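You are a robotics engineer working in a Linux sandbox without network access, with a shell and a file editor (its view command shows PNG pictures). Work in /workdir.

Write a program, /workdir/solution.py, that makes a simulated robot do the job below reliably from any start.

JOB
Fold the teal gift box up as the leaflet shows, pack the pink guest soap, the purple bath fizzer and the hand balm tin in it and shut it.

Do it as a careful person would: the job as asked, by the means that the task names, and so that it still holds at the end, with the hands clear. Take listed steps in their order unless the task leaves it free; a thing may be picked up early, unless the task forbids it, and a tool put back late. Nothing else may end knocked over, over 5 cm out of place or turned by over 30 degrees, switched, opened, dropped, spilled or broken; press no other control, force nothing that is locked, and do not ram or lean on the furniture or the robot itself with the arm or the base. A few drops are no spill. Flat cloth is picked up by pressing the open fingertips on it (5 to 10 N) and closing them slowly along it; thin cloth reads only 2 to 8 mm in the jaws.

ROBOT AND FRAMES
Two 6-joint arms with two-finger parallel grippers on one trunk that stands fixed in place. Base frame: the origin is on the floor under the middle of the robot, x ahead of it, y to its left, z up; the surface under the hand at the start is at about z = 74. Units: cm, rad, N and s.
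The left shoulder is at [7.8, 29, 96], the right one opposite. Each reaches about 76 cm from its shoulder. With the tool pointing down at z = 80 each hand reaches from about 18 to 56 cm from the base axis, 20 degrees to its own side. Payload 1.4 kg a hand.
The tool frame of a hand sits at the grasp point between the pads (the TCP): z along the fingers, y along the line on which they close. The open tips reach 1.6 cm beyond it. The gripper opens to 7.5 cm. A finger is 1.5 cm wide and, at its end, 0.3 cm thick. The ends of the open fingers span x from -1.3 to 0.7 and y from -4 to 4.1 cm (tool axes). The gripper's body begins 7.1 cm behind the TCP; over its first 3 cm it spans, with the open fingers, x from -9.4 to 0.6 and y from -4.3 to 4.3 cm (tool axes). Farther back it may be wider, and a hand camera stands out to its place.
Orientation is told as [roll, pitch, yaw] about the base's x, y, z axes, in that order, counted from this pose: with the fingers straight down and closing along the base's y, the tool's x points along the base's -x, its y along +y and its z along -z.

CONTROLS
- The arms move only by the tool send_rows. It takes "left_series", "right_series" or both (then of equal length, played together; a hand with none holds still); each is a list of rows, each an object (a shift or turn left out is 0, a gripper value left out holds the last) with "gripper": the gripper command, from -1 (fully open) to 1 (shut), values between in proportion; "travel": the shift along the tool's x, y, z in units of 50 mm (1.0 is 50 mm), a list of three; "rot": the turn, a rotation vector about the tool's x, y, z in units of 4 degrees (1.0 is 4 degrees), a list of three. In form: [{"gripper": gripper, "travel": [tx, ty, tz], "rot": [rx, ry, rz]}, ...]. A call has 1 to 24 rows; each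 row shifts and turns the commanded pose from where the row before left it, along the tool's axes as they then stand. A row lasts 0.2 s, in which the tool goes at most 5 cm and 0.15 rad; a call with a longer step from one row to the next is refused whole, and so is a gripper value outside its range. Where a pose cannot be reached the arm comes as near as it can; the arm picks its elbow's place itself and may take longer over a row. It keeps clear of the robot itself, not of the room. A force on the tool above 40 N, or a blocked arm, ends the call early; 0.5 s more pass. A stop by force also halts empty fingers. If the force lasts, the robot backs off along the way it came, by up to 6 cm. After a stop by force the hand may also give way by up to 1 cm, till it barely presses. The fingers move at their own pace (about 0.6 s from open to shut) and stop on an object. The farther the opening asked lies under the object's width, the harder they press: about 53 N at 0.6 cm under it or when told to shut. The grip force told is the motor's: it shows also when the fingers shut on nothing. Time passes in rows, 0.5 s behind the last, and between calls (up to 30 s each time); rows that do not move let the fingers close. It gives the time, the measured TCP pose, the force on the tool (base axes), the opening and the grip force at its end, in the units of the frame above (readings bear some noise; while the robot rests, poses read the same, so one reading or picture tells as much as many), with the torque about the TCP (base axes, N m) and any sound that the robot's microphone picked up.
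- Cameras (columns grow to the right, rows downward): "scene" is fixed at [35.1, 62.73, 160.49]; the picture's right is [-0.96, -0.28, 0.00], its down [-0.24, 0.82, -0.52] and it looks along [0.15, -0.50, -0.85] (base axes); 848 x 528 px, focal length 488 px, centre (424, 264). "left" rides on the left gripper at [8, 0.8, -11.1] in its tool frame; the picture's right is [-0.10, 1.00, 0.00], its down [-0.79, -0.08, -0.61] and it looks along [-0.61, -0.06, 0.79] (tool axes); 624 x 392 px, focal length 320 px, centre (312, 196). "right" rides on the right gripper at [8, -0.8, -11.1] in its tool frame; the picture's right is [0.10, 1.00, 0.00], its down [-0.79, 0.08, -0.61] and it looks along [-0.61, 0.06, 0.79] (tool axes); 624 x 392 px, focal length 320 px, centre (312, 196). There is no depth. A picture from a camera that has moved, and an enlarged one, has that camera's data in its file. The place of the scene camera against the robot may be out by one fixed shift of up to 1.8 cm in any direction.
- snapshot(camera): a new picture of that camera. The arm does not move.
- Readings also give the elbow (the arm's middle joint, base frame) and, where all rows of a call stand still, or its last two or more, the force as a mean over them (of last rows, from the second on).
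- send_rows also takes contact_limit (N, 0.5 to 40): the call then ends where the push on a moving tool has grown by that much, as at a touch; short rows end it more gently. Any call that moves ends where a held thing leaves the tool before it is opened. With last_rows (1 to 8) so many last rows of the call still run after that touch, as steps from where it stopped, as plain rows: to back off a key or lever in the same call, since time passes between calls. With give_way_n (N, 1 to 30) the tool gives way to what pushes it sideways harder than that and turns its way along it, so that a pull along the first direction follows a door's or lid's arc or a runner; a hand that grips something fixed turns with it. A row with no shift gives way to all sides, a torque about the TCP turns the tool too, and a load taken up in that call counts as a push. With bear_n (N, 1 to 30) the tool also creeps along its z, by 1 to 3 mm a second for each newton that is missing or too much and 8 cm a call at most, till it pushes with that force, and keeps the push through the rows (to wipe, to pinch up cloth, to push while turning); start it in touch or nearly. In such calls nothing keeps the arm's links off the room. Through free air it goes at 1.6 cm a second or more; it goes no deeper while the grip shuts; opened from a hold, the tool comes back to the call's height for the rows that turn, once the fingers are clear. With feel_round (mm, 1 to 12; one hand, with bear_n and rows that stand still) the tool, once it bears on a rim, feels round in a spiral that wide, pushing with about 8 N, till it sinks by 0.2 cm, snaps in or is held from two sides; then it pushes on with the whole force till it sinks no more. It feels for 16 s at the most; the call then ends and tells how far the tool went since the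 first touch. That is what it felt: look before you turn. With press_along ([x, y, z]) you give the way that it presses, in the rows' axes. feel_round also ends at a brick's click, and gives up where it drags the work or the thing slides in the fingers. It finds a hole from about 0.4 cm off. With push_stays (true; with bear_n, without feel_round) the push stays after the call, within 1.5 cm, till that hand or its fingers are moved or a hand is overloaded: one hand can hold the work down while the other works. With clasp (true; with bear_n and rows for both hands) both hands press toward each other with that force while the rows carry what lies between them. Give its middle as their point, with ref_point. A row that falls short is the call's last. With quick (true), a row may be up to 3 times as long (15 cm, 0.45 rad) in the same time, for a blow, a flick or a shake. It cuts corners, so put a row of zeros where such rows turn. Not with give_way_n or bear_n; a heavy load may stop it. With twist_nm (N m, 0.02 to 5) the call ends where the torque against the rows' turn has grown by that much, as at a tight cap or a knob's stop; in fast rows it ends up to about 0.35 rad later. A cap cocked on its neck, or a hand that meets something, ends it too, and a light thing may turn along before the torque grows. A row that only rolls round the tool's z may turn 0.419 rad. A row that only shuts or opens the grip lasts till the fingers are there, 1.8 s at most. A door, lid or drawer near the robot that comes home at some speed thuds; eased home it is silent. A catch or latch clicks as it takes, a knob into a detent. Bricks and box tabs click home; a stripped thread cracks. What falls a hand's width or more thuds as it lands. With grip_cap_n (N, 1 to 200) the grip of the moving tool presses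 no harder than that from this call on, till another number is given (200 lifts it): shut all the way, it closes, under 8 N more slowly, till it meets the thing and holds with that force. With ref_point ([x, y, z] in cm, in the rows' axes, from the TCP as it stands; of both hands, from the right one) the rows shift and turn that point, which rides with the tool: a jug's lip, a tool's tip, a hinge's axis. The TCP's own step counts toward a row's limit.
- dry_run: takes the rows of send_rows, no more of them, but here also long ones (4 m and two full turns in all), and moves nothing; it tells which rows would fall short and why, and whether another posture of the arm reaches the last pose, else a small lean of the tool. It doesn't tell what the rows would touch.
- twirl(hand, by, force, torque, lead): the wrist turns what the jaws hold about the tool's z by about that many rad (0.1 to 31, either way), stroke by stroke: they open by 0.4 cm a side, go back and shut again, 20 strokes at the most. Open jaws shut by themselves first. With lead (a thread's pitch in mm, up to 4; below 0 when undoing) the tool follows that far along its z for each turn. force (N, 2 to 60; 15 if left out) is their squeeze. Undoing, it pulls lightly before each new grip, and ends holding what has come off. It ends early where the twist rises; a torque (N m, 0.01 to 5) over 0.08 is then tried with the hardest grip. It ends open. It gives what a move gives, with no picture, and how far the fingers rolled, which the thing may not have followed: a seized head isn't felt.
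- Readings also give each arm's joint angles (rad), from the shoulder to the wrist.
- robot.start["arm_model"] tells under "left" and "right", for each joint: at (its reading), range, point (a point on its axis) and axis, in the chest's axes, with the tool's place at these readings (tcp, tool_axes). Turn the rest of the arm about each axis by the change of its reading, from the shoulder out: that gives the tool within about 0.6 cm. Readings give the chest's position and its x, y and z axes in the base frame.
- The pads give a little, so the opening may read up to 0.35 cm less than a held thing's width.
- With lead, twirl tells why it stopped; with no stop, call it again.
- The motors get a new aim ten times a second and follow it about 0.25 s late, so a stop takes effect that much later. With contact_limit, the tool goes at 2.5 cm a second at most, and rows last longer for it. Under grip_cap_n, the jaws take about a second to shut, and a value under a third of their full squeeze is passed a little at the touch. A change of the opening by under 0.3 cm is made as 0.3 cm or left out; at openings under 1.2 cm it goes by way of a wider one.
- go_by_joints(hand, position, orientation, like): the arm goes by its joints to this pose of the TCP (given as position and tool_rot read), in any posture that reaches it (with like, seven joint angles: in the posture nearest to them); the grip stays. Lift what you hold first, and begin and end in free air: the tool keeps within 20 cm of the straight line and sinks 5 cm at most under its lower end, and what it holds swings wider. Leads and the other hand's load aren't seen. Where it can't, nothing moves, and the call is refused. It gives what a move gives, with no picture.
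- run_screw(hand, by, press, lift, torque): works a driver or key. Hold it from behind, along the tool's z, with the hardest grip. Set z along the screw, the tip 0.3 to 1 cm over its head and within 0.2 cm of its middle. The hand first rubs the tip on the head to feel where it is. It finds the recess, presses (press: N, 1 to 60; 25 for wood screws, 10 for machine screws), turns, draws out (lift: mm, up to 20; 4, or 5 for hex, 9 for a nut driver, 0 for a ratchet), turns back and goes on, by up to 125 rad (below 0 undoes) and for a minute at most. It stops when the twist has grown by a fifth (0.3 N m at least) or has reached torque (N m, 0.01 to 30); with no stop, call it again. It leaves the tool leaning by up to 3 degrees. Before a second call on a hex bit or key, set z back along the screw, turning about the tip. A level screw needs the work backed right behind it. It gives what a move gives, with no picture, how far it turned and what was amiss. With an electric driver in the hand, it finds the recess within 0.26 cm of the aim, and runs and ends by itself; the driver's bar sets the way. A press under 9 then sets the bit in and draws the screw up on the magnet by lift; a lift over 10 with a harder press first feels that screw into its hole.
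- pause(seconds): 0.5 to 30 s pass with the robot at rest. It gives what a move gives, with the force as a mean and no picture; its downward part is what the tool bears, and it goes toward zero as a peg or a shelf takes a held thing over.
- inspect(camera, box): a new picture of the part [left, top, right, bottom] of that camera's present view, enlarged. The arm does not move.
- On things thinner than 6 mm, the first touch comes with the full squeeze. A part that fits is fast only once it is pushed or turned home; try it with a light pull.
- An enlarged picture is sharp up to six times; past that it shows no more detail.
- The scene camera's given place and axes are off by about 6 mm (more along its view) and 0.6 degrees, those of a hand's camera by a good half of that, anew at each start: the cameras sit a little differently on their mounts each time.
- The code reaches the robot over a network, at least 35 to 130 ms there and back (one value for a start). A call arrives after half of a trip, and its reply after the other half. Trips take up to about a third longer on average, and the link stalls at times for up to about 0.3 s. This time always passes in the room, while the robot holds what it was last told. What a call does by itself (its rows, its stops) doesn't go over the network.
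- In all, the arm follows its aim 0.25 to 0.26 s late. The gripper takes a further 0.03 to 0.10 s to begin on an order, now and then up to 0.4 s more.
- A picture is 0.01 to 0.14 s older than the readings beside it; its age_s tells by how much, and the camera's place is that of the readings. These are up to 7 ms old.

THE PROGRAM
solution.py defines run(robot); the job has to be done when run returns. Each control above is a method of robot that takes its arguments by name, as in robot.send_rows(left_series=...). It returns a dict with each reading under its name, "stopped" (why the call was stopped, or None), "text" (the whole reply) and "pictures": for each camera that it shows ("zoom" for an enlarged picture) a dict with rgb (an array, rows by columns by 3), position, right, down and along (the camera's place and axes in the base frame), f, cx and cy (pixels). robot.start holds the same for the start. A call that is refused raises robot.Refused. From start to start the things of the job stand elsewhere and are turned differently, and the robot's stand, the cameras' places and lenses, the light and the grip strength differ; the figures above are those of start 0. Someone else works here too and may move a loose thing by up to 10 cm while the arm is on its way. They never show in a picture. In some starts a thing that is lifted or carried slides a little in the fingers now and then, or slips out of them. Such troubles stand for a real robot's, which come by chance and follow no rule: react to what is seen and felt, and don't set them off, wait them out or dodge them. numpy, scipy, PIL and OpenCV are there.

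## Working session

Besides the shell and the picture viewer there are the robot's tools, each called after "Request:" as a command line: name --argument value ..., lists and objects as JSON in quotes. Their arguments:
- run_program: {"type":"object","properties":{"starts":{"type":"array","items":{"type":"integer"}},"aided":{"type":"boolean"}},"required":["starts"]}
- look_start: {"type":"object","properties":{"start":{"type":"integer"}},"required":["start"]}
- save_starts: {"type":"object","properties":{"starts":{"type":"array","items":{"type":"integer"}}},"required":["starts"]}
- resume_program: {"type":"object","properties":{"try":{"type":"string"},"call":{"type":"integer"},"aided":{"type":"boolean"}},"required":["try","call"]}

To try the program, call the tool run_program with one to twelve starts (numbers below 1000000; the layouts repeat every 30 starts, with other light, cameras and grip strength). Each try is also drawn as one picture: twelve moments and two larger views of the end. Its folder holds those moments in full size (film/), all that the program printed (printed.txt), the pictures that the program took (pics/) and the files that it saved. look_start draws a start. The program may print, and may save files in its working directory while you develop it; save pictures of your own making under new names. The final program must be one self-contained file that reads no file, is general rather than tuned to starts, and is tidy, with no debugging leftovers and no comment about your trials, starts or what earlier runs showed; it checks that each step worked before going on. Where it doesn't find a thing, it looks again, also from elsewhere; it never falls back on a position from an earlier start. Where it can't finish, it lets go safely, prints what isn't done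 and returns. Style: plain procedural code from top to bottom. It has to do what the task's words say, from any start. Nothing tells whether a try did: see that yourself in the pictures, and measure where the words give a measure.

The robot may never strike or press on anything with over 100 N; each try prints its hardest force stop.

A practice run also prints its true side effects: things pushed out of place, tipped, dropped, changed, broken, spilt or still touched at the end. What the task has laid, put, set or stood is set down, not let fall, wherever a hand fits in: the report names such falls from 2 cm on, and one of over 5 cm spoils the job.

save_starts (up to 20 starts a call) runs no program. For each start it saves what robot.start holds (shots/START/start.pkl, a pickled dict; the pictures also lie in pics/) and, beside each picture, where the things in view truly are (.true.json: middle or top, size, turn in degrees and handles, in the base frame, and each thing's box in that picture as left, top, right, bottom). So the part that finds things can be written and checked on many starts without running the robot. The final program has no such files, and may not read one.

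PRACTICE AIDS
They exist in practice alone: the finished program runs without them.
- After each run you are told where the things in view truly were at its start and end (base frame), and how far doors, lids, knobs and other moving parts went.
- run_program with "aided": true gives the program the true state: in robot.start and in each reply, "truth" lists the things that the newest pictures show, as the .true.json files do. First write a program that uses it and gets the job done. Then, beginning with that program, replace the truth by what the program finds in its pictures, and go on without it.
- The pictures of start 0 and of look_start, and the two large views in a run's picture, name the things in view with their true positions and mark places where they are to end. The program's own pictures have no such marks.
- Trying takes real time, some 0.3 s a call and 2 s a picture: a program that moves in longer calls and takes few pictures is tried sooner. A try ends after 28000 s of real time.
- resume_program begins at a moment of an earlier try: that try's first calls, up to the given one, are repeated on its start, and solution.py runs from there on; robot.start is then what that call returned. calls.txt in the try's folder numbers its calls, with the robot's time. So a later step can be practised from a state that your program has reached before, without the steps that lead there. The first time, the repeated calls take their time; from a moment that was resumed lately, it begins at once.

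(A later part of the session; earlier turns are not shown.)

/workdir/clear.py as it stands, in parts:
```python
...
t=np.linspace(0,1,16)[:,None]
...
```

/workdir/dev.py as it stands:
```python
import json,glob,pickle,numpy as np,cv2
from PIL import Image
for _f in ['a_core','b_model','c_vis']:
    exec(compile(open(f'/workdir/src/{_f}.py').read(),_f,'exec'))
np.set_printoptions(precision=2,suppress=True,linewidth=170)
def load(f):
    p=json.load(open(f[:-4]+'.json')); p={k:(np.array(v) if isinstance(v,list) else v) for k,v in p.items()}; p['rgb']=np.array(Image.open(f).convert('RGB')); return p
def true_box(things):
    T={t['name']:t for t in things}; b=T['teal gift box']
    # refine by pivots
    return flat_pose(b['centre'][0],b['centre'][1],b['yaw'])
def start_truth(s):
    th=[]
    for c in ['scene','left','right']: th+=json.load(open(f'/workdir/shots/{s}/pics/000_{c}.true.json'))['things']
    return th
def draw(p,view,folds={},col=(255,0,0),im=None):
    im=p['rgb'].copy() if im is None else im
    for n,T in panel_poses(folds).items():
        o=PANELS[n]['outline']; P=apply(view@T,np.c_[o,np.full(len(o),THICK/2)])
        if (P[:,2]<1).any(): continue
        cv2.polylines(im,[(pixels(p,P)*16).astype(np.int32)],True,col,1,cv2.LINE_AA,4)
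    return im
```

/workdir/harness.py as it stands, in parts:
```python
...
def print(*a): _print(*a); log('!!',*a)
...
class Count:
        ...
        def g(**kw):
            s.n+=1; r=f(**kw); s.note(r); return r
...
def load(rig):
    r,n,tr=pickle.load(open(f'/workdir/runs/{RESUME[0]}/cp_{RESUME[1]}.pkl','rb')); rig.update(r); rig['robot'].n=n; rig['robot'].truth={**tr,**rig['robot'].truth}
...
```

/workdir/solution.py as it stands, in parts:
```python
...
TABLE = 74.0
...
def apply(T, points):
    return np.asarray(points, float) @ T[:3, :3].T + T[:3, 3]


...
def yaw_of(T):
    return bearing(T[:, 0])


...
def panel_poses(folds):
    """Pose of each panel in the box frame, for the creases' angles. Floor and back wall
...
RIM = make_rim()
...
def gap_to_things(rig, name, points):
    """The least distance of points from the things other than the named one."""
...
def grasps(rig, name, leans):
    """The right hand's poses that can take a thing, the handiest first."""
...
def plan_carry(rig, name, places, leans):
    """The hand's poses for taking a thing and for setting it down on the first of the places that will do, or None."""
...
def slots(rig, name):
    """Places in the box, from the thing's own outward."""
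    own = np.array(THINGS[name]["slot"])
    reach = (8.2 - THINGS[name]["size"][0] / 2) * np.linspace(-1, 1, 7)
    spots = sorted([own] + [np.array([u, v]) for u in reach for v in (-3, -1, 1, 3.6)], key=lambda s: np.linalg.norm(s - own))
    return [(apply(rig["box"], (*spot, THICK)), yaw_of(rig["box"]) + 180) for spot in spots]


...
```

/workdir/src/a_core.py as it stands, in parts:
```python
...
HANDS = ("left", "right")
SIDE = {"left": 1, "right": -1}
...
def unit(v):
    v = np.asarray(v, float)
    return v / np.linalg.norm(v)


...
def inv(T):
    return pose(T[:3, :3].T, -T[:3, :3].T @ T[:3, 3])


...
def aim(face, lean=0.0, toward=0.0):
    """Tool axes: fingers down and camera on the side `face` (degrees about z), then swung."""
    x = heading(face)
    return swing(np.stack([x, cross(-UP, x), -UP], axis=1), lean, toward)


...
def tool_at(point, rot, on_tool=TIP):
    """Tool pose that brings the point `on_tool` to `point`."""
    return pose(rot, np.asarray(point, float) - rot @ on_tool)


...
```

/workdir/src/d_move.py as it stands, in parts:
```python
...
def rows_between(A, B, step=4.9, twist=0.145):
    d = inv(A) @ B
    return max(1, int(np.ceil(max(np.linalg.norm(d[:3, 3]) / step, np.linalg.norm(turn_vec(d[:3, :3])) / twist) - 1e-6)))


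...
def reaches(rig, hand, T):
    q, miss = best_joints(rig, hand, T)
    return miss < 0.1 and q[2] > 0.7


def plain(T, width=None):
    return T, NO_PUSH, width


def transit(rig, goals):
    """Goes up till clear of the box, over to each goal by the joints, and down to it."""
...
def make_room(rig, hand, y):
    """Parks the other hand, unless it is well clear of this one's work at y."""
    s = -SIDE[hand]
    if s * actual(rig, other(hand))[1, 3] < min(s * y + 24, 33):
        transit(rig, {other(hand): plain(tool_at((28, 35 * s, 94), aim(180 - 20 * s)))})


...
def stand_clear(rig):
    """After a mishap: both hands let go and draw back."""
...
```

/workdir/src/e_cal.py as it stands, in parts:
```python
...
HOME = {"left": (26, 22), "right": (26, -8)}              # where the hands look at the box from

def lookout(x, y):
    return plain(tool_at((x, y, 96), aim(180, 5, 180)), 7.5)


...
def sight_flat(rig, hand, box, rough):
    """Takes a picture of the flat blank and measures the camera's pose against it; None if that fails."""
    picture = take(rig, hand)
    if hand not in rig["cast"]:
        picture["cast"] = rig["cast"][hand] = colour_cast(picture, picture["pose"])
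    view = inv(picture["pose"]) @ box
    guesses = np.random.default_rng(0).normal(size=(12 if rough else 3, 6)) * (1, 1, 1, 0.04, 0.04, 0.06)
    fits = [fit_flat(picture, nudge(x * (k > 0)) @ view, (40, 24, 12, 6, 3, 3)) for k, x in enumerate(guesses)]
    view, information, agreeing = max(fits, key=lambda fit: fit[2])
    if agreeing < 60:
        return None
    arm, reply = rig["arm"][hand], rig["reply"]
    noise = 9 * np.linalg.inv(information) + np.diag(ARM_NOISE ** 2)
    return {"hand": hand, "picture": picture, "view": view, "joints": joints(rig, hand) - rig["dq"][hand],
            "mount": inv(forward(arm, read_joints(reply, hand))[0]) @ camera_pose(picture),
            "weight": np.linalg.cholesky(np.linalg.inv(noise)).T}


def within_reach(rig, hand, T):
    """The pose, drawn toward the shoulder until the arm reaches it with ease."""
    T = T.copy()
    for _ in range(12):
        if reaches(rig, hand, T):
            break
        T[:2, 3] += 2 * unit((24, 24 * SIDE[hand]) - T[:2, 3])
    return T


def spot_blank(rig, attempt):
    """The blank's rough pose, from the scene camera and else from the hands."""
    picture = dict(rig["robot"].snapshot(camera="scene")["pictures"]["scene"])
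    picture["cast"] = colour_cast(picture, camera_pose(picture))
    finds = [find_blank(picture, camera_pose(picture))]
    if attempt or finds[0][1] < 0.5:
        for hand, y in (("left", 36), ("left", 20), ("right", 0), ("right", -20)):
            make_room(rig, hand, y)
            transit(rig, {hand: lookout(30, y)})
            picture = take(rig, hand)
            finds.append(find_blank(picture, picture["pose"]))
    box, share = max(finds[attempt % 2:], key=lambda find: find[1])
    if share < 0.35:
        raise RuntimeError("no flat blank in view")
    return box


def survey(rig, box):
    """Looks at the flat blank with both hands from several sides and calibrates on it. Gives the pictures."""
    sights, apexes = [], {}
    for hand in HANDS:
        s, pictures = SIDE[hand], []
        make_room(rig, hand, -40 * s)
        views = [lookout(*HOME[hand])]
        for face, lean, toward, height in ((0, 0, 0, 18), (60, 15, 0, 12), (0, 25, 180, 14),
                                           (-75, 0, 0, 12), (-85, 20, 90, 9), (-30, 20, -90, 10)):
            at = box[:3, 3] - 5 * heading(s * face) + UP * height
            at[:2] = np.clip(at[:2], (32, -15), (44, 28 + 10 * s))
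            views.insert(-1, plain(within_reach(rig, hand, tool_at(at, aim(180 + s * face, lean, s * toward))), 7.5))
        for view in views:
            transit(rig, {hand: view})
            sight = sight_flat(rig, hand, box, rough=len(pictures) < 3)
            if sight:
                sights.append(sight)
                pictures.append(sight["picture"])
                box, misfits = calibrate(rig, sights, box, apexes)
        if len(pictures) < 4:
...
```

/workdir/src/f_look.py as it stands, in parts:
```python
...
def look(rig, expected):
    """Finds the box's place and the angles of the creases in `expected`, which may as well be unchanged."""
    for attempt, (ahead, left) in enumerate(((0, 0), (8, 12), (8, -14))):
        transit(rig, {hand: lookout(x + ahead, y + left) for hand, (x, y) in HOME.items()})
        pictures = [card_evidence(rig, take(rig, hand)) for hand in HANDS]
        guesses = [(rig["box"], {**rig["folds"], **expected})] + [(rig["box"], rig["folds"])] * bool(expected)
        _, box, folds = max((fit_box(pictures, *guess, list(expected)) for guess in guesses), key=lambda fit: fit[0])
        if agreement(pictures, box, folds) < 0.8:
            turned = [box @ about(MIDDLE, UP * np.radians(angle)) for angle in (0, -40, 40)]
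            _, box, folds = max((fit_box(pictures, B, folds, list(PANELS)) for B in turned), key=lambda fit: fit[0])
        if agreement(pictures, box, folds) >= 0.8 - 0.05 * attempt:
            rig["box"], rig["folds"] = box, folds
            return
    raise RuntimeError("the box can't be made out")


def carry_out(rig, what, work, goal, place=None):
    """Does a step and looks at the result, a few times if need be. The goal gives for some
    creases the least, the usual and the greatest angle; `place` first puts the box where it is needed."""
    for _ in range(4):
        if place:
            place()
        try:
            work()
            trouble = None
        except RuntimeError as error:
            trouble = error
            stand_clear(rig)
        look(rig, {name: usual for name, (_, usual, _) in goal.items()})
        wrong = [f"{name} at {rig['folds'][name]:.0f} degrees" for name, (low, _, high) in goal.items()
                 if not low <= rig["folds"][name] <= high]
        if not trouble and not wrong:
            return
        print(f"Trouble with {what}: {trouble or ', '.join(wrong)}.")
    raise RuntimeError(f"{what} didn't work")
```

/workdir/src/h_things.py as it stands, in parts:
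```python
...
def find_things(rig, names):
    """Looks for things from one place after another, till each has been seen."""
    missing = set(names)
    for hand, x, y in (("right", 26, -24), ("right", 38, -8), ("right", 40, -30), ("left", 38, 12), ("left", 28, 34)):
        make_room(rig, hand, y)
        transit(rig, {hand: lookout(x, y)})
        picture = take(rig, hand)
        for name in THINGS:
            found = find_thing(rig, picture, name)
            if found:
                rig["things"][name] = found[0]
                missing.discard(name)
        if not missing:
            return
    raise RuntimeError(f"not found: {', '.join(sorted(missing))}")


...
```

```bash
cd /workdir && cat harness.py build.py mockall.sh lg.sh && cat mock.py
```

```text
# ======== dev harness
import pickle,sys,time,os
np.set_printoptions(precision=1,suppress=True,linewidth=200)
G_=globals(); G_.setdefault('OVERRIDE',0); G_.setdefault('RESUME',None); G_.setdefault('UNTIL',99); G_.setdefault('MAXSTEPS',999)
LOG=open('log.txt','w'); STEPS=open('steps.txt','w'); D={'stage':0,'k':0,'skip':0,'n':0,'old':{},'steps':0}
def fmt(a): return re.sub(r'\[ ','[',re.sub(r' +',' ',' '.join(map(str,a)))).replace(' ]',']')
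def vlog(*a): STEPS.write(fmt(a)+'\n'); STEPS.flush()
def log(*a): LOG.write(fmt(a)+'\n'); LOG.flush(); vlog(*a)
_print=print
def print(*a): _print(*a); log('!!',*a)
NAMES={'left side':'side-','right side':'side+','left front ear':'front ear-','right front ear':'front ear+','left back ear':'back ear-','right back ear':'back ear+','front wall':'front','wall top':'top','inner wall':'inner','back wall':'back','lid':'lid','left lid wing':'wing-','right lid wing':'wing+','lid flap':'flap'}
ITEMS={'soap':'pink guest soap','fizzer':'purple bath fizzer','tin':'hand balm tin'}
def sh(n): return n.replace('front ear','fe').replace('back ear','be')
class Count:
    def __init__(s,robot,n=0): s.r=robot; s.n=n; s.start=robot.start; s.Refused=robot.Refused; s.truth={}; s.note(robot.start)
    def note(s,r):
        for t in r.get('truth',[]): s.truth[t['name']]=t
        for l in r.get('text','').split('\n'):
            if 'heard' in l: log('  SOUND',r.get('time_s'),l[:100])
            if 'short by' in l or 'stopped' in l[:12]: log('  STOP',r.get('time_s'),l[:220])
    def __getattr__(s,k):
        f=getattr(s.r,k)
        def g(**kw):
            s.n+=1; r=f(**kw); s.note(r); return r
        return g
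def truth(rig):
    T=rig['robot'].truth
    if 'teal gift box' not in T: return None,None
    b=T['teal gift box']; f={NAMES[t['name'][14:]]:t['now'] for t in T.values() if 'now' in t}; f['floor']=0
    if b['tilt']>8 and abs(b['tilt']-f.get('back',0))<5: f['floor']=b['tilt']; f['back']-=b['tilt']
    off=rig.get('off',(0,0,0)); B=flat_pose(b['centre'][0]+off[0],b['centre'][1]+off[1],b['yaw']+off[2])
    return B@pose(None,(0,-8.15*(1-np.cos(np.radians(f['floor']))),0)),f
def packed(p): return {**{k:v for k,v in p.items() if k not in('rgb','votes','ridge')},'jpg':cv2.imencode('.png',p['rgb'])[1]}
def wrapf(name):
    def deco(g):
        f=G_[name]; G_[name]=lambda *a,**k: g(f,*a,**k)
    return deco
def callers():
    f=sys._getframe(); out=[]
    while f:
        if f.f_code.co_name not in('callers','<lambda>','_','glide'): out.append(f'{f.f_code.co_name}:{f.f_lineno-f.f_code.co_firstlineno}')
        f=f.f_back
    return '<'.join(out[:2])
@wrapf('glide')
def _(f,rig,paths,*a,**k):
    for h,p in paths.items():
        q=joints(rig,h); worst=(0,None)
        for w in p:
            q,m=solve_joints(rig['arm'][h],w[0],q,limits(rig,h)); worst=max(worst,(m,q),key=lambda x:x[0])
        if worst[0]>.4: log('  MISS',h,round(worst[0],1),np.round(worst[1],2).tolist(),callers())
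    try: f(rig,paths,*a,**k)
    finally:
        if 'box' in rig and 'transit' not in callers():
            B=rig['box']; s=f"   {rig['reply']['time_s']:.0f} {callers().split('<')[0]}"
            for h in paths: s+=f" {h[0].upper()}{tip_now(rig,h)} F{B[:3,:3].T@felt(rig,h)}"
            T,A=truth(rig)
            if T is not None:
                E=inv(B)@T; s+=f" box{E[:2,3]} {yaw_of(E):.0f} t{rig['robot'].truth['teal gift box']['tilt']} "+' '.join(f"{sh(n)}={v:.0f}" for n,v in A.items() if abs(v-D['old'].get(n,0))>1.5)
                D['old'].update({n:v for n,v in A.items() if abs(v-D['old'].get(n,0))>1.5})
            vlog(s)
@wrapf('grip')
def _(f,rig,h,w,**k):
    r=f(rig,h,w,**k)
    if w==0: vlog('   grip',h,r)
    return r
@wrapf('take')
def _(f,rig,h):
    p=f(rig,h); D.setdefault('pics',[]).append(p); D['pics']=D['pics'][-2:]; return p
@wrapf('agreement')
def _(f,*a): D['agree']=f(*a); return D['agree']
@wrapf('look')
def _(f,rig,expected):
    if D['skip']: return
    before=(rig['box'],dict(rig['folds'])); t=time.process_time()
    try: f(rig,expected)
    except RuntimeError as e:
        log('  LOOK FAILED',e)
        if not OVERRIDE: raise
    finally:
        T,A=truth(rig); D['n']+=1
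        pickle.dump({'pics':[packed(p) for p in D['pics']],'before':before,'expected':expected,'truth':(T,A),'wood':rig['wood'],'after':(rig['box'],rig['folds'])},open(f"look_{rig['robot'].n:03d}.pkl",'wb'))
    s=f"  look{rig['robot'].n} {rig['box'][:2,3]} {yaw_of(rig['box']):.0f} ag{D['agree']:.2f}"
    if T is None: log(s,*[f"{sh(n)}={rig['folds'][n]:.0f}" for n in expected]); return
    E=inv(T)@rig['box']
    log(s,f"err{E[:2,3]} {yaw_of(E):.1f}",*[f"{sh(n)}={rig['folds'][n]:.0f}/{A.get(n,0):.0f}" for n in A if n in expected or abs(rig['folds'][n]-A[n])>12])
    if OVERRIDE:
        if np.linalg.norm(E[:2,3])>1.5 or abs(yaw_of(E))>4: rig['box']=T; log('  OVERRIDE pose')
        for n in A:
            if abs(rig['folds'][n]-A[n])>(6 if n in expected else 15): rig['folds'][n]=A[n]; log('  OVERRIDE',n)
@wrapf('find_thing')
def _(f,rig,p,name):
    r=f(rig,p,name); t=rig['robot'].truth.get(ITEMS[name])
    pickle.dump({'pic':packed(p),'wood':rig['wood'],'edge':rig['edge'],'box':rig['box'],'off':rig.get('off'),'truth':{n:rig['robot'].truth.get(v) for n,v in ITEMS.items()}},open(f"thing_{rig['robot'].n:03d}.pkl",'wb'))
    e=r and t and np.r_[r[0][:2,3]-t['centre'][:2]-rig['off'][:2],wrap(2*(yaw_of(r[0])-t['yaw']))/2*(name=='soap')]
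    (log if 'carry' in callers() or (r and t and np.abs(e/(1,1,5)).max()>1) else vlog)(f"  thing{rig['robot'].n}",name,r and (r[0][:2,3],round(yaw_of(r[0])),int(r[1])),'err',e)
    return r
@wrapf('map_table')
def _(f,rig,pics):
    pickle.dump({'pics':[packed(p) for p in pics],'wood':rig['wood'],'box':rig['box']},open('map.pkl','wb')); f(rig,pics)
    b=rig['robot'].truth.get('teal gift box')
    if b: rig['off']=np.r_[rig['box'][:2,3]-b['centre'][:2],wrap(yaw_of(rig['box'])-b['yaw'])]
    log('box',rig['box'][:2,3],round(yaw_of(rig['box'])),'off',rig.get('off'),'edge',round(edge_at(rig,0),1),round(bearing(rig['edge'][0]),1),'dq',*[np.degrees(rig['dq'][h]) for h in HANDS],'misfit',np.array(D['misfits']).max().round(1),len(D['misfits']))
@wrapf('calibrate')
def _(f,*a): r=f(*a); D['misfits']=r[1]; return r
@wrapf('stroke')
def _(f,rig,h,rot,pts,*a): log('  stroke',h,pts[0][:2],pts[-1][:2],'lean',round(np.degrees(np.arccos(-rot[2,2])))); f(rig,h,rot,pts,*a)
@wrapf('push_once')
def _(f,rig,g): f(rig,g); log('  predicted',rig['box'][:2,3],round(yaw_of(rig['box'])))
@wrapf('push_blank')
def _(f,*a):
    if not D['skip']: f(*a)
def save(rig,tag):
    name=f"{D['stage']}.{D['k']}"; pickle.dump(({k:v for k,v in rig.items() if k!='robot'}|{'reply':{k:v for k,v in rig['reply'].items() if k!='pictures'}},rig['robot'].n,rig['robot'].truth),open(f'cp_{name}.pkl','wb'))
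    log(f"CP {name} call {rig['robot'].n} t{rig['reply']['time_s']:.0f}",tag)
def load(rig):
    r,n,tr=pickle.load(open(f'/workdir/runs/{RESUME[0]}/cp_{RESUME[1]}.pkl','rb')); rig.update(r); rig['robot'].n=n; rig['robot'].truth={**tr,**rig['robot'].truth}
@wrapf('carry_out')
def _(f,rig,what,*a,**k):
    if what not in('pushing the blank','moving the box'):
        D['k']+=1
        if D['skip']>D['k']: return
        if D['skip']: D['skip']=0; load(rig)
        D['steps']+=1; save(rig,what)
        if D['steps']>MAXSTEPS: raise SystemExit
    f(rig,what,*a,**k)
for i_,n_ in enumerate(['get_bearings','clear_table','fold_sides','fold_ears','fold_front_wall','fold_lid','pack','shut']):
    @wrapf(n_)
    def _(f,rig,i=i_,n=n_):
        D['stage'],D['k']=i,0
        if RESUME:
            s,k=map(int,RESUME[1].split('.'))
            if i<s: return
            if i==s: load(rig); D['skip']=k
        if i and not D['skip']: save(rig,n)
        if i>UNTIL: raise SystemExit
        f(rig)
@wrapf('run')
def _(f,robot):
    t=time.time()
    try: f(Count(robot))
    except SystemExit: pass
    log('END wall',round(time.time()-t),'cpu',round(time.process_time()))
import sys,glob
parts=[open(f).read() for f in sorted(glob.glob('/workdir/src/*.py'))]
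opts=[a for a in sys.argv[1:] if '=' in a]
parts+=['\n'+'\n'.join(opts)+'\n']*bool(opts)+[open(f).read() for f in sys.argv[1:] if '=' not in f]
open('/workdir/solution.py','w').write(''.join(parts))
#!/bin/bash
export OMP_NUM_THREADS=1 OPENBLAS_NUM_THREADS=1
L=${@:-$(seq 0 19)}
echo $L | tr ' ' '\n' | xargs -P2 -I{} sh -c 'python3 /workdir/mock.py {} > /tmp/mock/out{}.txt 2>&1'
for n in $L; do echo "$n: $(tail -1 /tmp/mock/out$n.txt | cut -c1-110) $(grep -c predicted /tmp/mock/$n/log.txt) pushes $(grep -c stroke /tmp/mock/$n/log.txt) strokes $(tail -1 /tmp/mock/$n/log.txt | cut -c1-8)"; done
python3 - $L <<'P'
import sys,re,collections
W=collections.defaultdict(dict)
for n in sys.argv[1:]:
    cp='0'
    for l in open(f'/tmp/mock/{n}/log.txt'):
        if l.startswith('CP'): cp=l.split()[1]
        m=re.match(r' MISS (\w+) ([\d.]+) \[.*\] (.*)',l)
        if m: k=(cp,'miss '+m[1],m[3]); W[k][n]=max(W[k].get(n,0),float(m[2]))
        m=re.match(r'MOCK t\d+ links (\S+) hands (\S+) stand (\S+) short (\S+) (\S+ < \S+)',l)
        if m:
            for nm,v,bad,f in (('links',m[1],float(m[1])<1.5,min),('hands',m[2],float(m[2])<1.5,min),('stand',m[3],float(m[3])<1.5,min),('short',m[4],float(m[4])>.4,max)):
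                if bad: k=(cp,nm,m[5].replace(' ','')); W[k][n]=f(W[k].get(n,float(v)),float(v))
for k in sorted(W): print(*k,len(W[k]),' '.join(f'{n}:{v}' for n,v in list(W[k].items())[:7]))
P
#!/bin/bash
n=$(ls -d /workdir/runs/* | tail -1 | xargs basename | cut -d_ -f1); n=${1:-$n}
for d in /workdir/runs/${n}_*; do echo "== $d"; sed -E 's/ +/ /g; s/\[ /[/g; s/ \]/]/g' $d/log.txt; grep -A12 Traceback $d/printed.txt | tail -8; done
"""Kinematic stand-in for smoke tests: python3 mock.py START"""
import sys,os,pickle,copy,numpy as np,cv2,time,json,inspect
N=int(sys.argv[1]); sys.path.insert(0,'/workdir'); os.makedirs(f'/tmp/mock/{N}',exist_ok=True); os.chdir(f'/tmp/mock/{N}')
import solution as S, clear
from scipy.spatial.transform import Rotation
EDGE={0:(24,-3),1:(36,8),2:(20,-6),3:(30,5),4:(20,-5),5:(21,-3),6:(19,0),7:(18,0),8:(30,-3),9:(27,5),10:(24,3),11:(25,-2),12:(24,4),13:(24,-5),14:(25,-5),15:(29,-7),16:(22,0),17:(24,0),18:(21,0),19:(24,-4)}[N%30]
class Robot:
    class Refused(Exception): pass
    def __init__(s,n):
        s.start=pickle.load(open(f'/workdir/shots/{n}/start.pkl','rb')); th=[]
        for m in (n%30,n%30+30):
            for c in ['scene','left','right']:
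                if os.path.exists(f'/workdir/shots/{m}'): th+=json.load(open(f'/workdir/shots/{m}/pics/000_{c}.true.json'))['things']
        T={t['name']:t for t in th[::-1]}; s.start.pop('truth',None); b=T['teal gift box']; s.B=S.flat_pose(*b['centre'][:2],b['yaw']); s.folds={}
        s.things={n:S.flat_pose(*T[v]['centre'][:2],T[v]['yaw']) for n,v in S.ITEMS.items()}
        s.arm={h:S.make_arm(s.start,h) for h in S.HANDS}; s.q={h:S.read_joints(s.start,h) for h in S.HANDS}
        s.cmd={h:S.read_pose(s.start,h) for h in S.HANDS}; s.w={h:7.5 for h in S.HANDS}; s.t=0; s.qr=dict(s.q); s.held=None
        s.M={h:S.inv(s.cmd[h])@S.camera_pose(s.start['pictures'][h]) for h in S.HANDS}
    def reply(s):
        r={'time_s':s.t,'stopped':None,'text':'','pictures':{}}; fn=[f.f_code.co_name for f,_ in __import__('traceback').walk_stack(sys._getframe())]
        for h in S.HANDS:
            T=S.forward(s.arm[h],s.qr[h])[0]; r[h+'_position']=T[:3,3]; r[h+'_tool_rot']=Rotation.from_matrix(T[:3,:3]@np.diag([-1.,1,-1])).as_euler('xyz')
            r[h+'_joint angles']=np.insert(s.qr[h],2,0); r[h+'_grip_width']=max(s.w[h],.85 if 'fold_front' in fn else .22); r[h+'_gripper_force']=0; r[h+'_force']=[0,0,0]
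        if 'seat_tabs' in fn and 'transit' not in fn: r['text']='heard: click'
        if s.w['right']>5: s.held=None
        elif s.held: s.things[s.held[0]]=T@s.held[1]
        elif 'carry' in fn:
            for n,P in s.things.items():
                if np.linalg.norm(P[:3,3]-S.apply(T,S.TIP))<2: s.held=(n,S.inv(T)@P)
        if s.held: r['right_grip_width']=4.9
        return r
    def send_rows(s,left_series=None,right_series=None,**kw):
        n=len(left_series or right_series); assert 1<=n<=24; g1=g2=g3=99; short=0
        for k in range(n):
            for h,rows in (('left',left_series),('right',right_series)):
                if not rows: continue
                r=rows[k]; tr=np.array(r['travel'])*5; ro=np.radians(np.array(r['rot'])*4); assert np.linalg.norm(tr)<=5.001 and np.linalg.norm(ro)<=.1501,(tr,ro)
                s.cmd[h]=s.cmd[h]@S.pose(S.turn(ro),tr); s.w[h]=(1-r['gripper'])*3.75
                s.q[h],m=S.solve_joints(s.arm[h],s.cmd[h],s.q[h]); short=max(short,m)
                P=S.apply(s.cmd[h],S.HAND_POINTS); g3=min(g3,np.maximum(P[:,0]-17.5,P[:,2]-89).min())
            g1=min(g1,clear.links(S,s.arm,s.q))
        T={h:S.aimed(s.rig,h)[0] for h in S.HANDS}; g2=clear.hands(S,T,s.w)
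        for h in S.HANDS: s.qr[h]=S.solve_joints(s.arm[h],T[h],s.q[h])[0]-s.rig['dq'][h] if h in s.rig['aim'] else s.q[h]
        if g1<2 or g2<2 or g3<1.5 or short>.4: S.log(f'MOCK t{s.t:.0f} links {g1:.1f} hands {g2:.1f} stand {g3:.1f} short {short:.1f}',' < '.join([f'{f.f_code.co_name}:{l-f.f_code.co_firstlineno}' for f,l in __import__('traceback').walk_stack(sys._getframe()) if 'solution' in f.f_code.co_filename and f.f_code.co_name not in ('send','glide','_','<lambda>','g')][:3]))
        s.t+=.55+.2*n; return s.reply()
    def snapshot(s,camera):
        p=dict(s.start['pictures'][camera]); s.t+=.1
        if camera!='scene':
            C=S.forward(s.arm[camera],s.qr[camera])[0]@s.M[camera]; p.update(position=C[:3,3],right=C[:3,0],down=C[:3,1],along=C[:3,2])
        C=S.camera_pose(p); H,W=p['rgb'].shape[:2]; u,v=np.meshgrid(np.arange(W)+.5-p['cx'],np.arange(H)+.5-p['cy']); d=np.stack([u,v,u*0+p['f']],-1)@C[:3,:3].T
        G=S.apply(S.inv(S.flat_pose(EDGE[0],0,EDGE[1])),C[:3,3]+d*((74-C[2,3])/np.minimum(d[...,2:],-1e-3)))
        im=np.zeros_like(p['rgb']); im[:]=(160,138,100); im[(G[...,0]<0)|(G[...,1]<-50)]=(100,78,50); im[(G[...,0]>41)&(G[...,1]>3)&(G[...,1]<43)]=(200,200,200)
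        def poly(P,c):
            P=S.apply(S.inv(C),P)
            if (P[:,2]>1).all(): cv2.fillConvexPoly(im,cv2.convexHull((S.pixels(p,P)*16).astype(np.int32)),c,cv2.LINE_AA,4)
        for P in S.panel_corners(S.panel_poses(s.folds)): poly(S.apply(s.B,P),(55,110,115))
        for n,c in (('soap',(200,165,170)),('fizzer',(150,120,190)),('tin',(200,180,90))): poly(S.apply(s.things[n],S.THINGS[n]['shape']),c)
        if camera!='scene':
            for y in (-1,1): poly(S.apply(C@S.inv(s.M[camera]),[(.55,y*(s.w[camera]/2+.15),1.6),(.55,y*s.w[camera]/2,-5),(.55,y*(s.w[camera]/2+2),-5),(-8,y*s.w[camera]/2,-5)]),(30,30,30))
        p['rgb']=im; return {'pictures':{camera:p,'zoom':p},'text':'','time_s':s.t}
r=Robot(N)
@S.wrapf('send')
def _(f,rig,*a,**k): r.rig=rig; return f(rig,*a,**k)
rng=np.random.default_rng(N)
@S.wrapf('look')
def _(f,rig,e):
    r.B=rig['box']; r.folds={**rig['folds'],**e}; f(rig,e)
@S.wrapf('fit_box')
def _(f,pics,box,folds,names): return f(pics,box,folds,names) if os.environ.get('FIT') else (1,r.B,dict(r.folds))
@S.wrapf('push_once')
def _(f,rig,g): f(rig,g); rig['box']=rig['box']@S.nudge(rng.normal(size=6)*(.6,.6,0,0,0,.04))
@S.wrapf('stroke')
def _(f,rig,h,rot,pts,press,drag):
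    f(rig,h,rot,pts,press,drag)
    for n,P in r.things.items():
        if pts[0][2]>75 and np.linalg.norm(P[:2,3]-pts[0][:2])<2: P[:3,3]+=pts[-1]-pts[0]
S.run(r); S.log('sim',r.t)
```

```bash
cd /workdir && cat clear.py && nproc && free -g && cat /tmp/mock/1/log.txt | head -30 && python3 - <<'P'
import json,glob
for n in range(20):
    th=[]
    for c in ['scene','left','right']: th+=json.load(open(f'shots/{n}/pics/000_{c}.true.json'))['things']
    T={t['name']:t for t in th[::-1]}
    print(n,*[(k.split()[-1][:4],[round(x) for x in T[k]['centre'][:2]],round(T[k]['yaw'])) for k in ['teal gift box','pink guest soap','purple bath fizzer','hand balm tin'] if k in T])
P
```

```text
import numpy as np
from scipy.spatial import cKDTree
src=open('/workdir/design.py').read(); exec(src[src.index('def hand_cloud'):src.index('CL={}')])
CL={}
def hc(w):
    w=round(w)
    if w not in CL: CL[w]=hand_cloud(w)
    return CL[w]
t=np.linspace(0,1,16)[:,None]
def seg(a,b): return a*(1-t)+b*t
def dd(a,b): return np.linalg.norm(a[:,None]-b[None],axis=-1).min()
def links(S,arm,q):
    """clearance by the checker's model (want >=2)"""
    T={};P={}
    for h in S.HANDS: T[h],P[h],_=S.forward(arm[h],q[h])
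    part={h:np.vstack([seg(P[h][2],P[h][3]),seg(P[h][3],P[h][4]),seg(P[h][4],P[h][5])]) for h in S.HANDS}
    return min(dd(part['left'],part['right'])-11,*[dd(part[h],S.apply(T[S.other(h)],[(8,0,-12)]))-8 for h in S.HANDS])
def hands(S,T,w): return cKDTree(S.apply(T['left'],hc(w['left']))).query(S.apply(T['right'],hc(w['right'])))[0].min()
2
               total        used        free      shared  buff/cache   available
Mem:               3           0           3           0           0           3
Swap:              0           0           0
 MISS right 1.6 [0.59, 0.87, 1.06, 1.48, 1.32, 0.58] transit:11<survey:13
 MISS right 2.6 [0.87, 0.76, 1.21, 1.01, 1.58, -0.45] transit:11<survey:13
 MISS right 3.9 [0.93, 0.76, 1.41, 1.01, 1.8, -0.59] transit:11<survey:13
MOCK t43 links 15.5 hands 13.8 stand 9.4 short 3.2 transit:11 < survey:13 < get_bearings:3
 MISS right 3.1 [0.88, 0.8, 1.33, 1.01, 1.67, -0.35] transit:11<survey:13
MOCK t46 links 15.5 hands 17.9 stand 8.8 short 4.9 transit:11 < survey:13 < get_bearings:3
 MISS right 4.5 [0.69, 0.04, 1.89, 1.01, 1.48, 0.71] transit:11<survey:13
!! Trouble with finding the blank: the right camera didn't make out the blank.
 MISS right 5.0 [0.77, 0.3, 1.59, 1.01, 1.48, 0.81] transit:11<spot_blank:8
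MOCK t63 links 21.0 hands 23.1 stand 17.2 short 5.8 transit:11 < spot_blank:8 < get_bearings:3
 MISS right 4.9 [0.31, -0.05, 1.99, 1.01, 1.53, 0.33] transit:11<spot_blank:8
MOCK t66 links 21.0 hands 43.1 stand 16.8 short 6.2 transit:11 < spot_blank:8 < get_bearings:3
 MISS right 4.3 [0.21, -0.09, 2.03, 1.01, 1.55, 0.12] transit:11<make_room:4
MOCK t71 links 37.2 hands 55.1 stand 14.9 short 6.3 transit:11 < make_room:4 < survey:5
 MISS right 1.6 [0.59, 0.87, 1.06, 1.48, 1.32, 0.58] transit:11<survey:13
 MISS right 2.5 [0.87, 0.77, 1.18, 1.03, 1.58, -0.45] transit:11<survey:13
 MISS right 3.7 [0.93, 0.77, 1.39, 1.03, 1.8, -0.58] transit:11<survey:13
MOCK t119 links 15.0 hands 13.8 stand 9.1 short 3.0 transit:11 < survey:13 < get_bearings:3
 MISS right 2.9 [0.88, 0.81, 1.31, 1.03, 1.67, -0.35] transit:11<survey:13
MOCK t122 links 15.0 hands 17.9 stand 8.5 short 4.6 transit:11 < survey:13 < get_bearings:3
 MISS right 4.4 [0.69, 0.04, 1.88, 1.02, 1.48, 0.71] transit:11<survey:13
 MISS right 4.4 [0.58, 0.01, 1.71, 1.48, 1.64, 0.86] transit:11<get_bearings:5
box [54.2 25.5] 32 off None edge 36.2 9.0 dq [-0.8 -0.2 0.2 -0. 0.1 0.1] [0.1 0.3 -0.4 -0.6 -0.1 -0.8] misfit 1.0 9
CP 1.0 call 74 t137 clear_table
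 MISS right 1.2 [0.52, 0.62, 1.05, 1.48, 1.52, 0.53] transit:11<find_things:5
 thing80 fizzer (array([52. , -2.5]), 0, 6592) err None
 MISS right 1.2 [0.52, 0.62, 1.05, 1.48, 1.52, 0.53] transit:11<find_things:5
 stroke right [62.4 -3.] [55.4 -10.2] lean 25
 thing97 soap (array([56.4, -10.1]), 83, 14666) err None
 MISS right 1.2 [0.52, 0.62, 1.05, 1.48, 1.52, 0.53] transit:11<find_things:5
0 ('box', [44, 18], -11) ('soap', [42, -6], 159) ('fizz', [43, -22], -155) ('tin', [57, -14], -154)
1 ('box', [54, 25], 31) ('soap', [63, -3], -98) ('fizz', [52, -3], -151) ('tin', [67, -12], 176)
2 ('box', [38, 13], -27) ('soap', [52, -16], -11) ('fizz', [35, -15], 91) ('tin', [55, -7], -87)
3 ('box', [49, 18], 22) ('soap', [57, -27], -153) ('fizz', [57, -14], 150) ('tin', [67, -19], 170)
4 ('box', [45, 10], 21) ('soap', [28, -8], 30) ('fizz', [62, -15], -79) ('tin', [45, -24], 58)
5 ('box', [40, 14], -25) ('soap', [28, -13], -155) ('fizz', [46, -20], 36) ('tin', [52, -8], -65)
6 ('box', [42, 11], 22) ('soap', [35, -20], 167) ('fizz', [34, -36], 1) ('tin', [60, -18], -156)
7 ('box', [38, 31], -35) ('soap', [36, -4], 18) ('fizz', [45, 2], 44) ('tin', [55, -18], 67)
8 ('box', [53, 31], 126) ('soap', [57, -10], 166) ('fizz', [34, -16], -110) ('tin', [51, -18], 108)
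9 ('box', [48, 12], 18) ('soap', [28, -26], 158) ('fizz', [38, -14], -139) ('tin', [62, -19], -160)
10 ('box', [41, 21], 10) ('soap', [44, -4], 65) ('fizz', [33, -14], -59) ('tin', [49, -19], 65)
11 ('box', [53, 14], 10) ('soap', [31, -21], 98) ('fizz', [42, -9], -127) ('tin', [40, -30], -10)
12 ('box', [47, 2], 16) ('soap', [33, -25], 127) ('fizz', [54, -24], 91) ('tin', [67, -18], -74)
13 ('box', [43, 32], 39) ('soap', [40, -8], -120) ('fizz', [63, -14], 83) ('tin', [29, 10], 166)
14 ('box', [51, 25], -18) ('soap', [45, -12], 20) ('fizz', [59, -16], -147) ('tin', [40, -24], -174)
15 ('box', [49, 32], 151) ('soap', [52, -7], -18) ('fizz', [56, -17], 145) ('tin', [67, 5], 108)
16 ('box', [45, 21], 16) ('soap', [26, -15], 178) ('fizz', [48, -22], -103) ('tin', [47, -6], 58)
17 ('box', [45, 4], 33) ('soap', [30, -17], -63) ('fizz', [31, -27], 47) ('tin', [65, -18], 150)
18 ('box', [42, 12], 17) ('soap', [29, -14], -113) ('fizz', [49, -14], 37) ('tin', [52, -26], 71)
19 ('box', [45, 4], 31) ('soap', [63, -30], 112) ('fizz', [38, -24], -78) ('tin', [50, -28], 166)
```

```bash
cd /workdir && python3 - <<'P'
import re
def sub(f,a,b,n=1):
    s=open(f).read(); assert s.count(a)>=1,(f,a); open(f,'w').write(s.replace(a,b) if n==0 else s.replace(a,b,n))
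f='src/e_cal.py'
sub(f,'''def lookout(x, y):
    return plain(tool_at((x, y, 96), aim(180, 5, 180)), 7.5)
''','''def within_reach(rig, hand, T):
    """A waypoint with open fingers: the pose, drawn in until the arm reaches it with ease."""
    T = T.copy()
    for _ in range(16):
        if reaches(rig, hand, T):
            break
        T[:3, 3] += 2 * unit((24, 24 * SIDE[hand], 86) - T[:3, 3])
    return plain(T, 7.5)


def lookout(rig, hand, x, y):
    return within_reach(rig, hand, tool_at((x, y, 96), aim(180, 5 if x < 30 else -5, 180)))
''')
s=open(f).read(); i=s.index('def within_reach(rig, hand, T):\n    """The pose, drawn'); j=s.index('def spot_blank'); open(f,'w').write(s[:i]+s[j:])
sub(f,'lookout(30, y)','lookout(rig, hand, 30, y)')
sub(f,'[lookout(*HOME[hand])]','[lookout(rig, hand, *HOME[hand])]')
sub(f,'plain(within_reach(rig, hand, tool_at(at, aim(180 + s * face, lean, s * toward))), 7.5))','within_reach(rig, hand, tool_at(at, aim(180 + s * face, lean, s * toward))))')
sub(f,'(0, 0, 0, 18)','(0, 0, 0, 15)')
sub(f,'''    view, information, agreeing = max(fits, key=lambda fit: fit[2])
    if agreeing < 60:
''','''    fits = [fit for fit in fits if rows_between(inv(view), inv(fit[0]), 7, 0.25) == 1]
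    view, information, agreeing = max(fits, key=lambda fit: fit[2], default=(None, None, 0))
    if agreeing < 60:
''')
sub('src/f_look.py','lookout(x + ahead, y + left)','lookout(rig, hand, x + ahead, y + left)')
sub('src/j_main.py','lookout(x, y)','lookout(rig, "right", x, y)')
sub('src/j_main.py','''            stand_clear(rig)
    raise RuntimeError("the blank wasn't found")''','''            stand_clear(rig)
            for hand in HANDS:
                rig["dq"][hand] = rig["mount"][hand] = np.zeros(6)
    raise RuntimeError("the blank wasn't found")''')
sub('src/h_things.py','''    missing = set(names)
    for hand, x, y in (("right", 26, -24), ("right", 38, -8), ("right", 40, -30), ("left", 38, 12), ("left", 28, 34)):
        make_room(rig, hand, y)
        transit(rig, {hand: lookout(x, y)})''','''    missing = set(names)
    last = np.clip(np.mean([T[1, 3] for name, T in rig["things"].items() if name in names] or -20), -38, -8)
    for hand, x, y in (("right", 25, last), ("right", 32, -8), ("right", 36, -32), ("left", 32, 12), ("left", 26, 34)):
        make_room(rig, hand, y)
        transit(rig, {hand: lookout(rig, hand, x, y)})''')
P
python3 build.py harness.py && ./mockall.sh 1 4 7 10; grep -A25 'CP 6.0' /tmp/mock/4/log.txt; head -12 /tmp/mock/1/log.txt
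```

```text
1: Stopped, since the tin didn't get to its place. Not done: packing, shutting the box. 3 pushes 11 strokes sim 858.
4: The box is folded, packed and shut. 1 pushes 2 strokes sim 787.
7: The box is folded, packed and shut. 3 pushes 3 strokes sim 822.
10: Stopped, since the tin didn't get to its place. Not done: packing, shutting the box. 1 pushes 8 strokes sim 820.
2.3 short fold_side:16<carry_out:7 1 1:0.9
2.3 stand catch_edge:9<raise_panel:7 1 7:1.2
2.4 short fold_side:16<carry_out:7 1 4:0.5
4.1 links break_crease:6<carry_out:7 4 1:-0.9 4:-2.0 7:-2.1 10:-2.0
5.1 miss right break_crease:6<carry_out:7 4 1:4.1 4:2.0 7:2.0 10:2.0
5.2 miss left hold_down:5<break_crease:3 1 1:6.5
5.2 miss left transit:11<hold_down:4 1 1:15.6
5.5 hands fold_lid_panel:14<carry_out:7 1 1:1.3
5.5 links catch_edge:13<raise_panel:7 1 1:-0.8
5.5 links catch_edge:14<raise_panel:7 1 1:-1.4
5.5 links catch_edge:9<raise_panel:7 1 1:-2.0
5.5 links fold_lid_panel:14<carry_out:7 4 1:-3.2 4:1.1 7:1.0 10:1.1
5.5 links raise_panel:19<fold_lid_panel:10 4 1:-2.9 4:0.7 7:0.6 10:0.7
5.5 links transit:11<catch_edge:5 1 1:-4.1
5.5 links transit:11<look:3 4 1:-2.9 4:0.6 7:0.5 10:0.6
CP 6.0 call 350 t694 pack
 thing354 soap (array([36., -38.]), 0, 13041) err None
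 thing364 fizzer (array([54., -38.]), 0, 6612) err None
 thing374 tin (array([46.1, -37.9]), 0, 4223) err None
 look385 [40. -8.] 6 ag0.98
CP 7.0 call 385 t756 shut
CP 7.1 call 385 t756 the lid
 look403 [40. -8.] 6 ag0.96 back=89 lid=92 flap=86
!! The box is folded, packed and shut.
END wall 17 cpu 17
sim 787.250000000001
box [54.2 25.1] 31 off None edge 36.1 8.0 dq [-0.3 -0.2 0.1 0.1 0.2 -0.1] [0.2 -0.1 0.2 -0.5 -0. -0.1] misfit 0.7 12
CP 1.0 call 34 t58 clear_table
 thing40 fizzer (array([51.6, -2.5]), 0, 6831) err None
 stroke right [62.6 -3.2] [55.5 -10.3] lean 25
 thing55 soap (array([56., -10.]), 82, 14164) err None
 thing65 tin (array([66.8, -11.9]), 0, 3769) err None
CP 2.0 call 75 t131 fold_sides
 look78 [54.2 25.1] 31 ag0.98
 stroke left [66.1 38.9] [55.8 32.6] lean 22
 predicted [45.6 19.9] 31
 look84 [45.6 20.5] 32 ag0.98
 stroke left [40.4 52.1] [46.4 32.] lean 8
```

```bash
cd /workdir && grep -A25 'CP 6.0' /tmp/mock/10/log.txt; grep thing /tmp/mock/10/steps.txt | tail -32 | head -16; cat > t.py <<'P'
import pickle,numpy as np,os,sys
sys.path.insert(0,'/workdir'); os.makedirs('/tmp/t',exist_ok=True); os.chdir('/tmp/t')
import solution as S
rig,n,tr=pickle.load(open('/tmp/mock/10/cp_6.0.pkl','rb'))
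print({k:(v[:2,3],S.yaw_of(v)) for k,v in rig['things'].items()})
for n in S.THINGS:
    p=S.plan_carry(rig,n,S.slots(rig,n),(15,5,22)); print(n,len(list(S.grasps(rig,n,(15,5,22)))),p is not None)
    if p: rig['things'][n]=p[1]@S.inv(p[0])@rig['things'][n]; print(S.apply(S.inv(rig['box']),rig['things'][n][:3,3]))
P
python3 t.py
```

```text
CP 6.0 call 352 t695 pack
 thing356 soap (array([54. , -37.9]), 2, 13013) err None
 thing366 fizzer (array([36., -38.]), 0, 6529) err None
 stroke right [43.8 -37.4] [40.6 -27.9] lean 8
 stroke right [40.6 -27.9] [37.5 -18.4] lean 8
 stroke right [37.9 -19.7] [41.1 -29.2] lean 8
 stroke right [40.7 -27.7] [37.1 -18.4] lean 8
 stroke right [37.6 -19.8] [41.2 -29.1] lean 8
 stroke right [40.7 -27.7] [36.9 -18.5] lean 8
 stroke right [37.4 -19.8] [41.3 -29.1] lean 8
!! Stopped, since the tin didn't get to its place. Not done: packing, shutting the box.
END wall 15 cpu 15
sim 820.0999999999999
 thing354 soap (array([54., -38.]), 0, 1467) err None
 thing354 fizzer (array([36., -38.]), 0, 1356) err None
 thing354 tin (array([43.9, -38.]), 0, 699) err None
 thing356 soap (array([54. , -37.9]), 2, 13013) err None
 thing364 soap (array([39.7, -5.]), 5, 2413) err None
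 thing364 fizzer (array([36. , -38.1]), 0, 1354) err None
 thing364 tin (array([43.9, -38.]), 0, 703) err None
 thing366 fizzer (array([36., -38.]), 0, 6529) err None
 thing374 soap (array([39.7, -5.]), 5, 2376) err None
 thing374 fizzer (array([46.2, -10.2]), 0, 963) err None
 thing374 tin (array([44., -38.]), 0, 697) err None
 thing379 soap (array([39.7, -5.]), 5, 2376) err None
 thing379 fizzer (array([46.2, -10.2]), 0, 963) err None
 thing379 tin (array([40.8, -28.5]), 0, 761) err None
 thing384 soap (array([39.9, -4.9]), 5, 2351) err None
 thing384 fizzer None err None
{'fizzer': (array([ 36. , -37.9]), np.float64(0.0)), 'tin': (array([ 43.9, -37.9]), np.float64(0.0)), 'soap': (array([ 54. , -37.9]), np.float64(1.0))}
soap 3 True
[0.  3.  0.3]
fizzer 27 True
[ 5.8 -3.   0.3]
tin 25 False
```

```bash
cd /workdir && grep -n -B2 -A32 'def pack' runs/057_start48/solution.py | head -80; grep -n 'pack(' runs/05*/solution.py | head; sed -n '/def hand_cloud/,/CL={}/p' design.py
```

```text
866-        glide(rig,{h:[way(a,1.7,5) for a in aa]},1.5); st(rig,B,f'up{aa[-1]}',[h])
867-    glide(rig,{h:[way(70,.5,3),way(50,0,2),way(48,0,0,19)]},1.5); st(rig,B,'off',[h])
868:def pack_item(rig,B,name,to,h='right'):
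869-    see(rig); t=rig['robot'].truth[ITEMS[name]]; at=np.r_[np.array(t['centre'][:2])+rig['off'][:2],TABLE+.6]; rig['tip'][h]=TIP
870-    face=180+wrap(2*t['yaw'])/2 if name=='soap' else 180
871-    T=tool_at(at,aim(face,15,face+180)); T2=B@tool_at((*to,.95),aim(180,15,0)); up=pose(None,(0,0,4))
872-    transit(rig,{h:P(up@T,7.5)},8); glide(rig,{h:[P(T)]},1.5); grip(rig,h,0,15); w=rig['reply'][h+'_grip_width']
873-    transit(rig,{h:P(up@up@T2)},8); glide(rig,{h:[P(T2)]},1.5); grip(rig,h,w+1); glide(rig,{h:[P(up@up@T2)]},3)
874-    see(rig); t=rig['robot'].truth[ITEMS[name]]; st(rig,B,f"packed {apply(inv(B),np.r_[np.array(t['centre'][:2])+rig['off'][:2],t['centre'][2]])}",[])
875-
876-def run(robot):
877-    rig=restore(robot,'055_start48','ajar'); B=boxnow(rig)
878-    H=np.array([0,8.15,5.43]); RL=aim(180,45,270); RR=aim(180,25,90); V=heading(90)
879-    def d(a): return np.array([0,np.cos(np.radians(a)),np.sin(np.radians(a))])
880-    def lid(a,f,t=0,r=5.5): return W(B,H+r*d(90+a)+.45*d(a),RL,f*d(180+a)+t*d(90+a))
881-    def edge(a,p): return H+15.3*d(90+a)+4.45*d(90+a+p)
882-    def flap(a,p,f,low=1.): return W(B,edge(a,p)-.45*V-low*UP,RR,f*V)
883-    glide(rig,{'right':[W(B,(0,-12,3.5),aim(180,55,90)),W(B,(0,-8.4,3.5),aim(180,55,90))],'left':[lid(30,0,0,8.4),lid(10,0)]},1.5); st(rig,B,'back')
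884-    glide(rig,{'right':[W(B,(0,-8.4,3.5),aim(180,55,90),V*1.5)],'left':[lid(30,2.5),lid(45,3.5),lid(62,4)]},.8); st(rig,B,'ajar')
885-    glide(rig,{'right':[W(B,(0,-14,5),aim(180,45,90)),flap(62,20,0,3.5),flap(62,53,0)]},1.5); st(rig,B,'near'); B=boxnow(rig)
886-    for a,p,f,low in ((62,75,3,1),(62,95,4.5,1),(63,112,5.5,1),(67,110,5.5,1),(72,108,5.5,.9),(76,106,5,0),(80,104,4.5,-.7)):
887-        glide(rig,{'right':[flap(a,p,f,low)],'left':[lid(a,4+(a-62)*.3,f*.3)]},.8); st(rig,B,f'tuck{a},{p}')
888-    rig['robot'].snapshot(camera='right')
889-    if ang(rig,'flap')<90: return
890-    glide(rig,{'right':[W(B,(0,-8,8),RR),W(B,(0,-12,9),RR)]},1.5); st(rig,B,'off'); save(rig,'tucked')
891-    for a,f in ((85,10),(90,14),(90,20),(90,26)):
892-        glide(rig,{'left':[lid(a,f)]},.8); st(rig,B,f'shut{a},{f}',['left'])
893-    glide(rig,{'left':[lid(90,0),W(B,(0,14,16),RL)]}); st(rig,B,'free',[]); rig['robot'].pause(seconds=10); rig['robot'].snapshot(camera='right'); see(rig); st(rig,B,'later',[]); log(angs(rig))
runs/050_start0/solution.py:545:    def unpack(x):
runs/050_start0/solution.py:549:        B, offsets = unpack(x)
runs/050_start0/solution.py:557:    B, offsets = unpack(least_squares(residuals, x, 2))
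runs/051_start48/solution.py:553:    def unpack(x):
runs/051_start48/solution.py:557:        B, offsets = unpack(x)
runs/051_start48/solution.py:565:    B, offsets = unpack(least_squares(residuals, x, 2))
runs/052_start48/solution.py:554:    def unpack(x):
runs/052_start48/solution.py:558:        B, offsets = unpack(x)
runs/052_start48/solution.py:566:    B, offsets = unpack(least_squares(residuals, x, 2))
runs/053_start48/solution.py:554:    def unpack(x):
def hand_cloud(w):
    pts=[]
    for z in np.arange(1.6,-7.2,-0.6):
        xlo=np.interp(-z,[-1.6,3.2,4.5,5.5,8],[-0.5,-5,-8,-9.4,-9.4])
        t=np.interp(-z,[-1.6,1.5,5.6,7],[0.2,0.7,2.4,4.3])
        for x in np.linspace(xlo,0.6,max(2,int((0.6-xlo)/0.8))):
            for s in (1,-1):
                pts.append((x,s*min(4.5,max(t,w/2+min(t,0.9))),z)); pts.append((x,s*w/2,z))
    for z in (-7.1,-8.6,-10.1):
        for x in np.linspace(-9.4,0.6,9):
            for y in np.linspace(-4.3,4.3,7): pts.append((x,y,z))
    for z in np.arange(-10,-24,-1.5):
        for a in np.arange(0,6.28,0.5): pts.append((-4.4+3.3*np.cos(a),3.3*np.sin(a),z))
    for x in (6.5,8,9.7):
        for y in (-2.1,0,2.1):
            for z in (-10.3,-12,-13.8): pts.append((x,y,z))
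    for x in np.arange(0,7,1.2):
        for y in (-1.5,1.5): pts.append((x,y,-13.5))
    return np.array(pts)
CL={}
```

```bash
cd /workdir && cat > ed.py <<'P'
def sub(f,a,b,n=1):
    f=[g for g in __import__('glob').glob('/workdir/src/*.py') if g.split('/')[-1].startswith(f+'_')][0] if len(f)==1 else f
    s=open(f).read(); assert s.count(a)>=1,(f,a); assert n==0 or s.count(a)==1,('many',f,a); open(f,'w').write(s.replace(a,b))
def func(f,name,new):
    """replace a whole top-level function"""
    import re
    f=[g for g in __import__('glob').glob('/workdir/src/*.py') if g.split('/')[-1].startswith(f+'_')][0]
    s=open(f).read(); m=re.search(r'^def '+name+r'\(.*?(?=\n\n\n|\n*\Z)',s,re.S|re.M); assert m,name
    if new: s=s[:m.start()]+new.strip('\n')+s[m.end():]
    else: s=s[:m.start()]+s[m.end():].lstrip('\n')
    open(f,'w').write(s.rstrip('\n')+'\n')
P
python3 - <<'P'
from ed import *
func('h','fingers_fit','''
def fingers_fit(rig, name, T, width):
    """Whether the fingers, opened so far, are clear of the other things and of the box's walls."""
    points = apply(T, [(x, s * (width / 2 + 0.3), 1.6 - up) for s in (-1, 1) for up in range(5) for x in (0.6, -0.5 - 0.9 * up)])
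    poses = panel_poses(rig["folds"])
    walls = np.concatenate([apply(rig["box"] @ P, RIM["at"][RIM["panel"] == k]) for k, P in enumerate(poses.values())])
    gaps = np.linalg.norm(walls[walls[:, 2] > TABLE + 1.5, None, :2] - points[points[:, 2] < TABLE + 5.8, :2], axis=-1)
    return gap_to_things(rig, name, points[points[:, 2] < TABLE + 2.8]) > 0.5 and gaps.min(initial=9) > 0.6
''')
P
python3 build.py harness.py; python3 t.py; grep -n "pack_item(" runs/05*/solution.py exp*.py| head; grep -n "tip_about\|prebend\|break" runs/057_start48/solution.py | head -20
```

```text
{'fizzer': (array([ 36. , -37.9]), np.float64(0.0)), 'tin': (array([ 43.9, -37.9]), np.float64(0.0)), 'soap': (array([ 54. , -37.9]), np.float64(1.0))}
soap 3 True
[0.  3.  0.3]
fizzer 27 True
[-5.8 -3.   0.3]
tin 25 True
[ 5.6 -3.   0.3]
runs/055_start48/solution.py:868:def pack_item(rig,B,name,to,h='right'):
runs/055_start48/solution.py:878:    for name,to in (('soap',(0,3.2)),('fizzer',(-4.8,-2.6)),('tin',(4.8,-2.6))): pack_item(rig,B,name,to)
runs/056_start48/solution.py:868:def pack_item(rig,B,name,to,h='right'):
runs/057_start48/solution.py:868:def pack_item(rig,B,name,to,h='right'):
exph.py:241:def pack_item(rig,B,name,to,h='right'):
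134:            break
141:            break
498:            break
597:            break
758:        if a>goal: break
767:        if best_joints(rig,h,back_off(T,2))[1]<.3: break
817:        if best_joints(rig,h,back_off(T,2))[1]<.3: break
```

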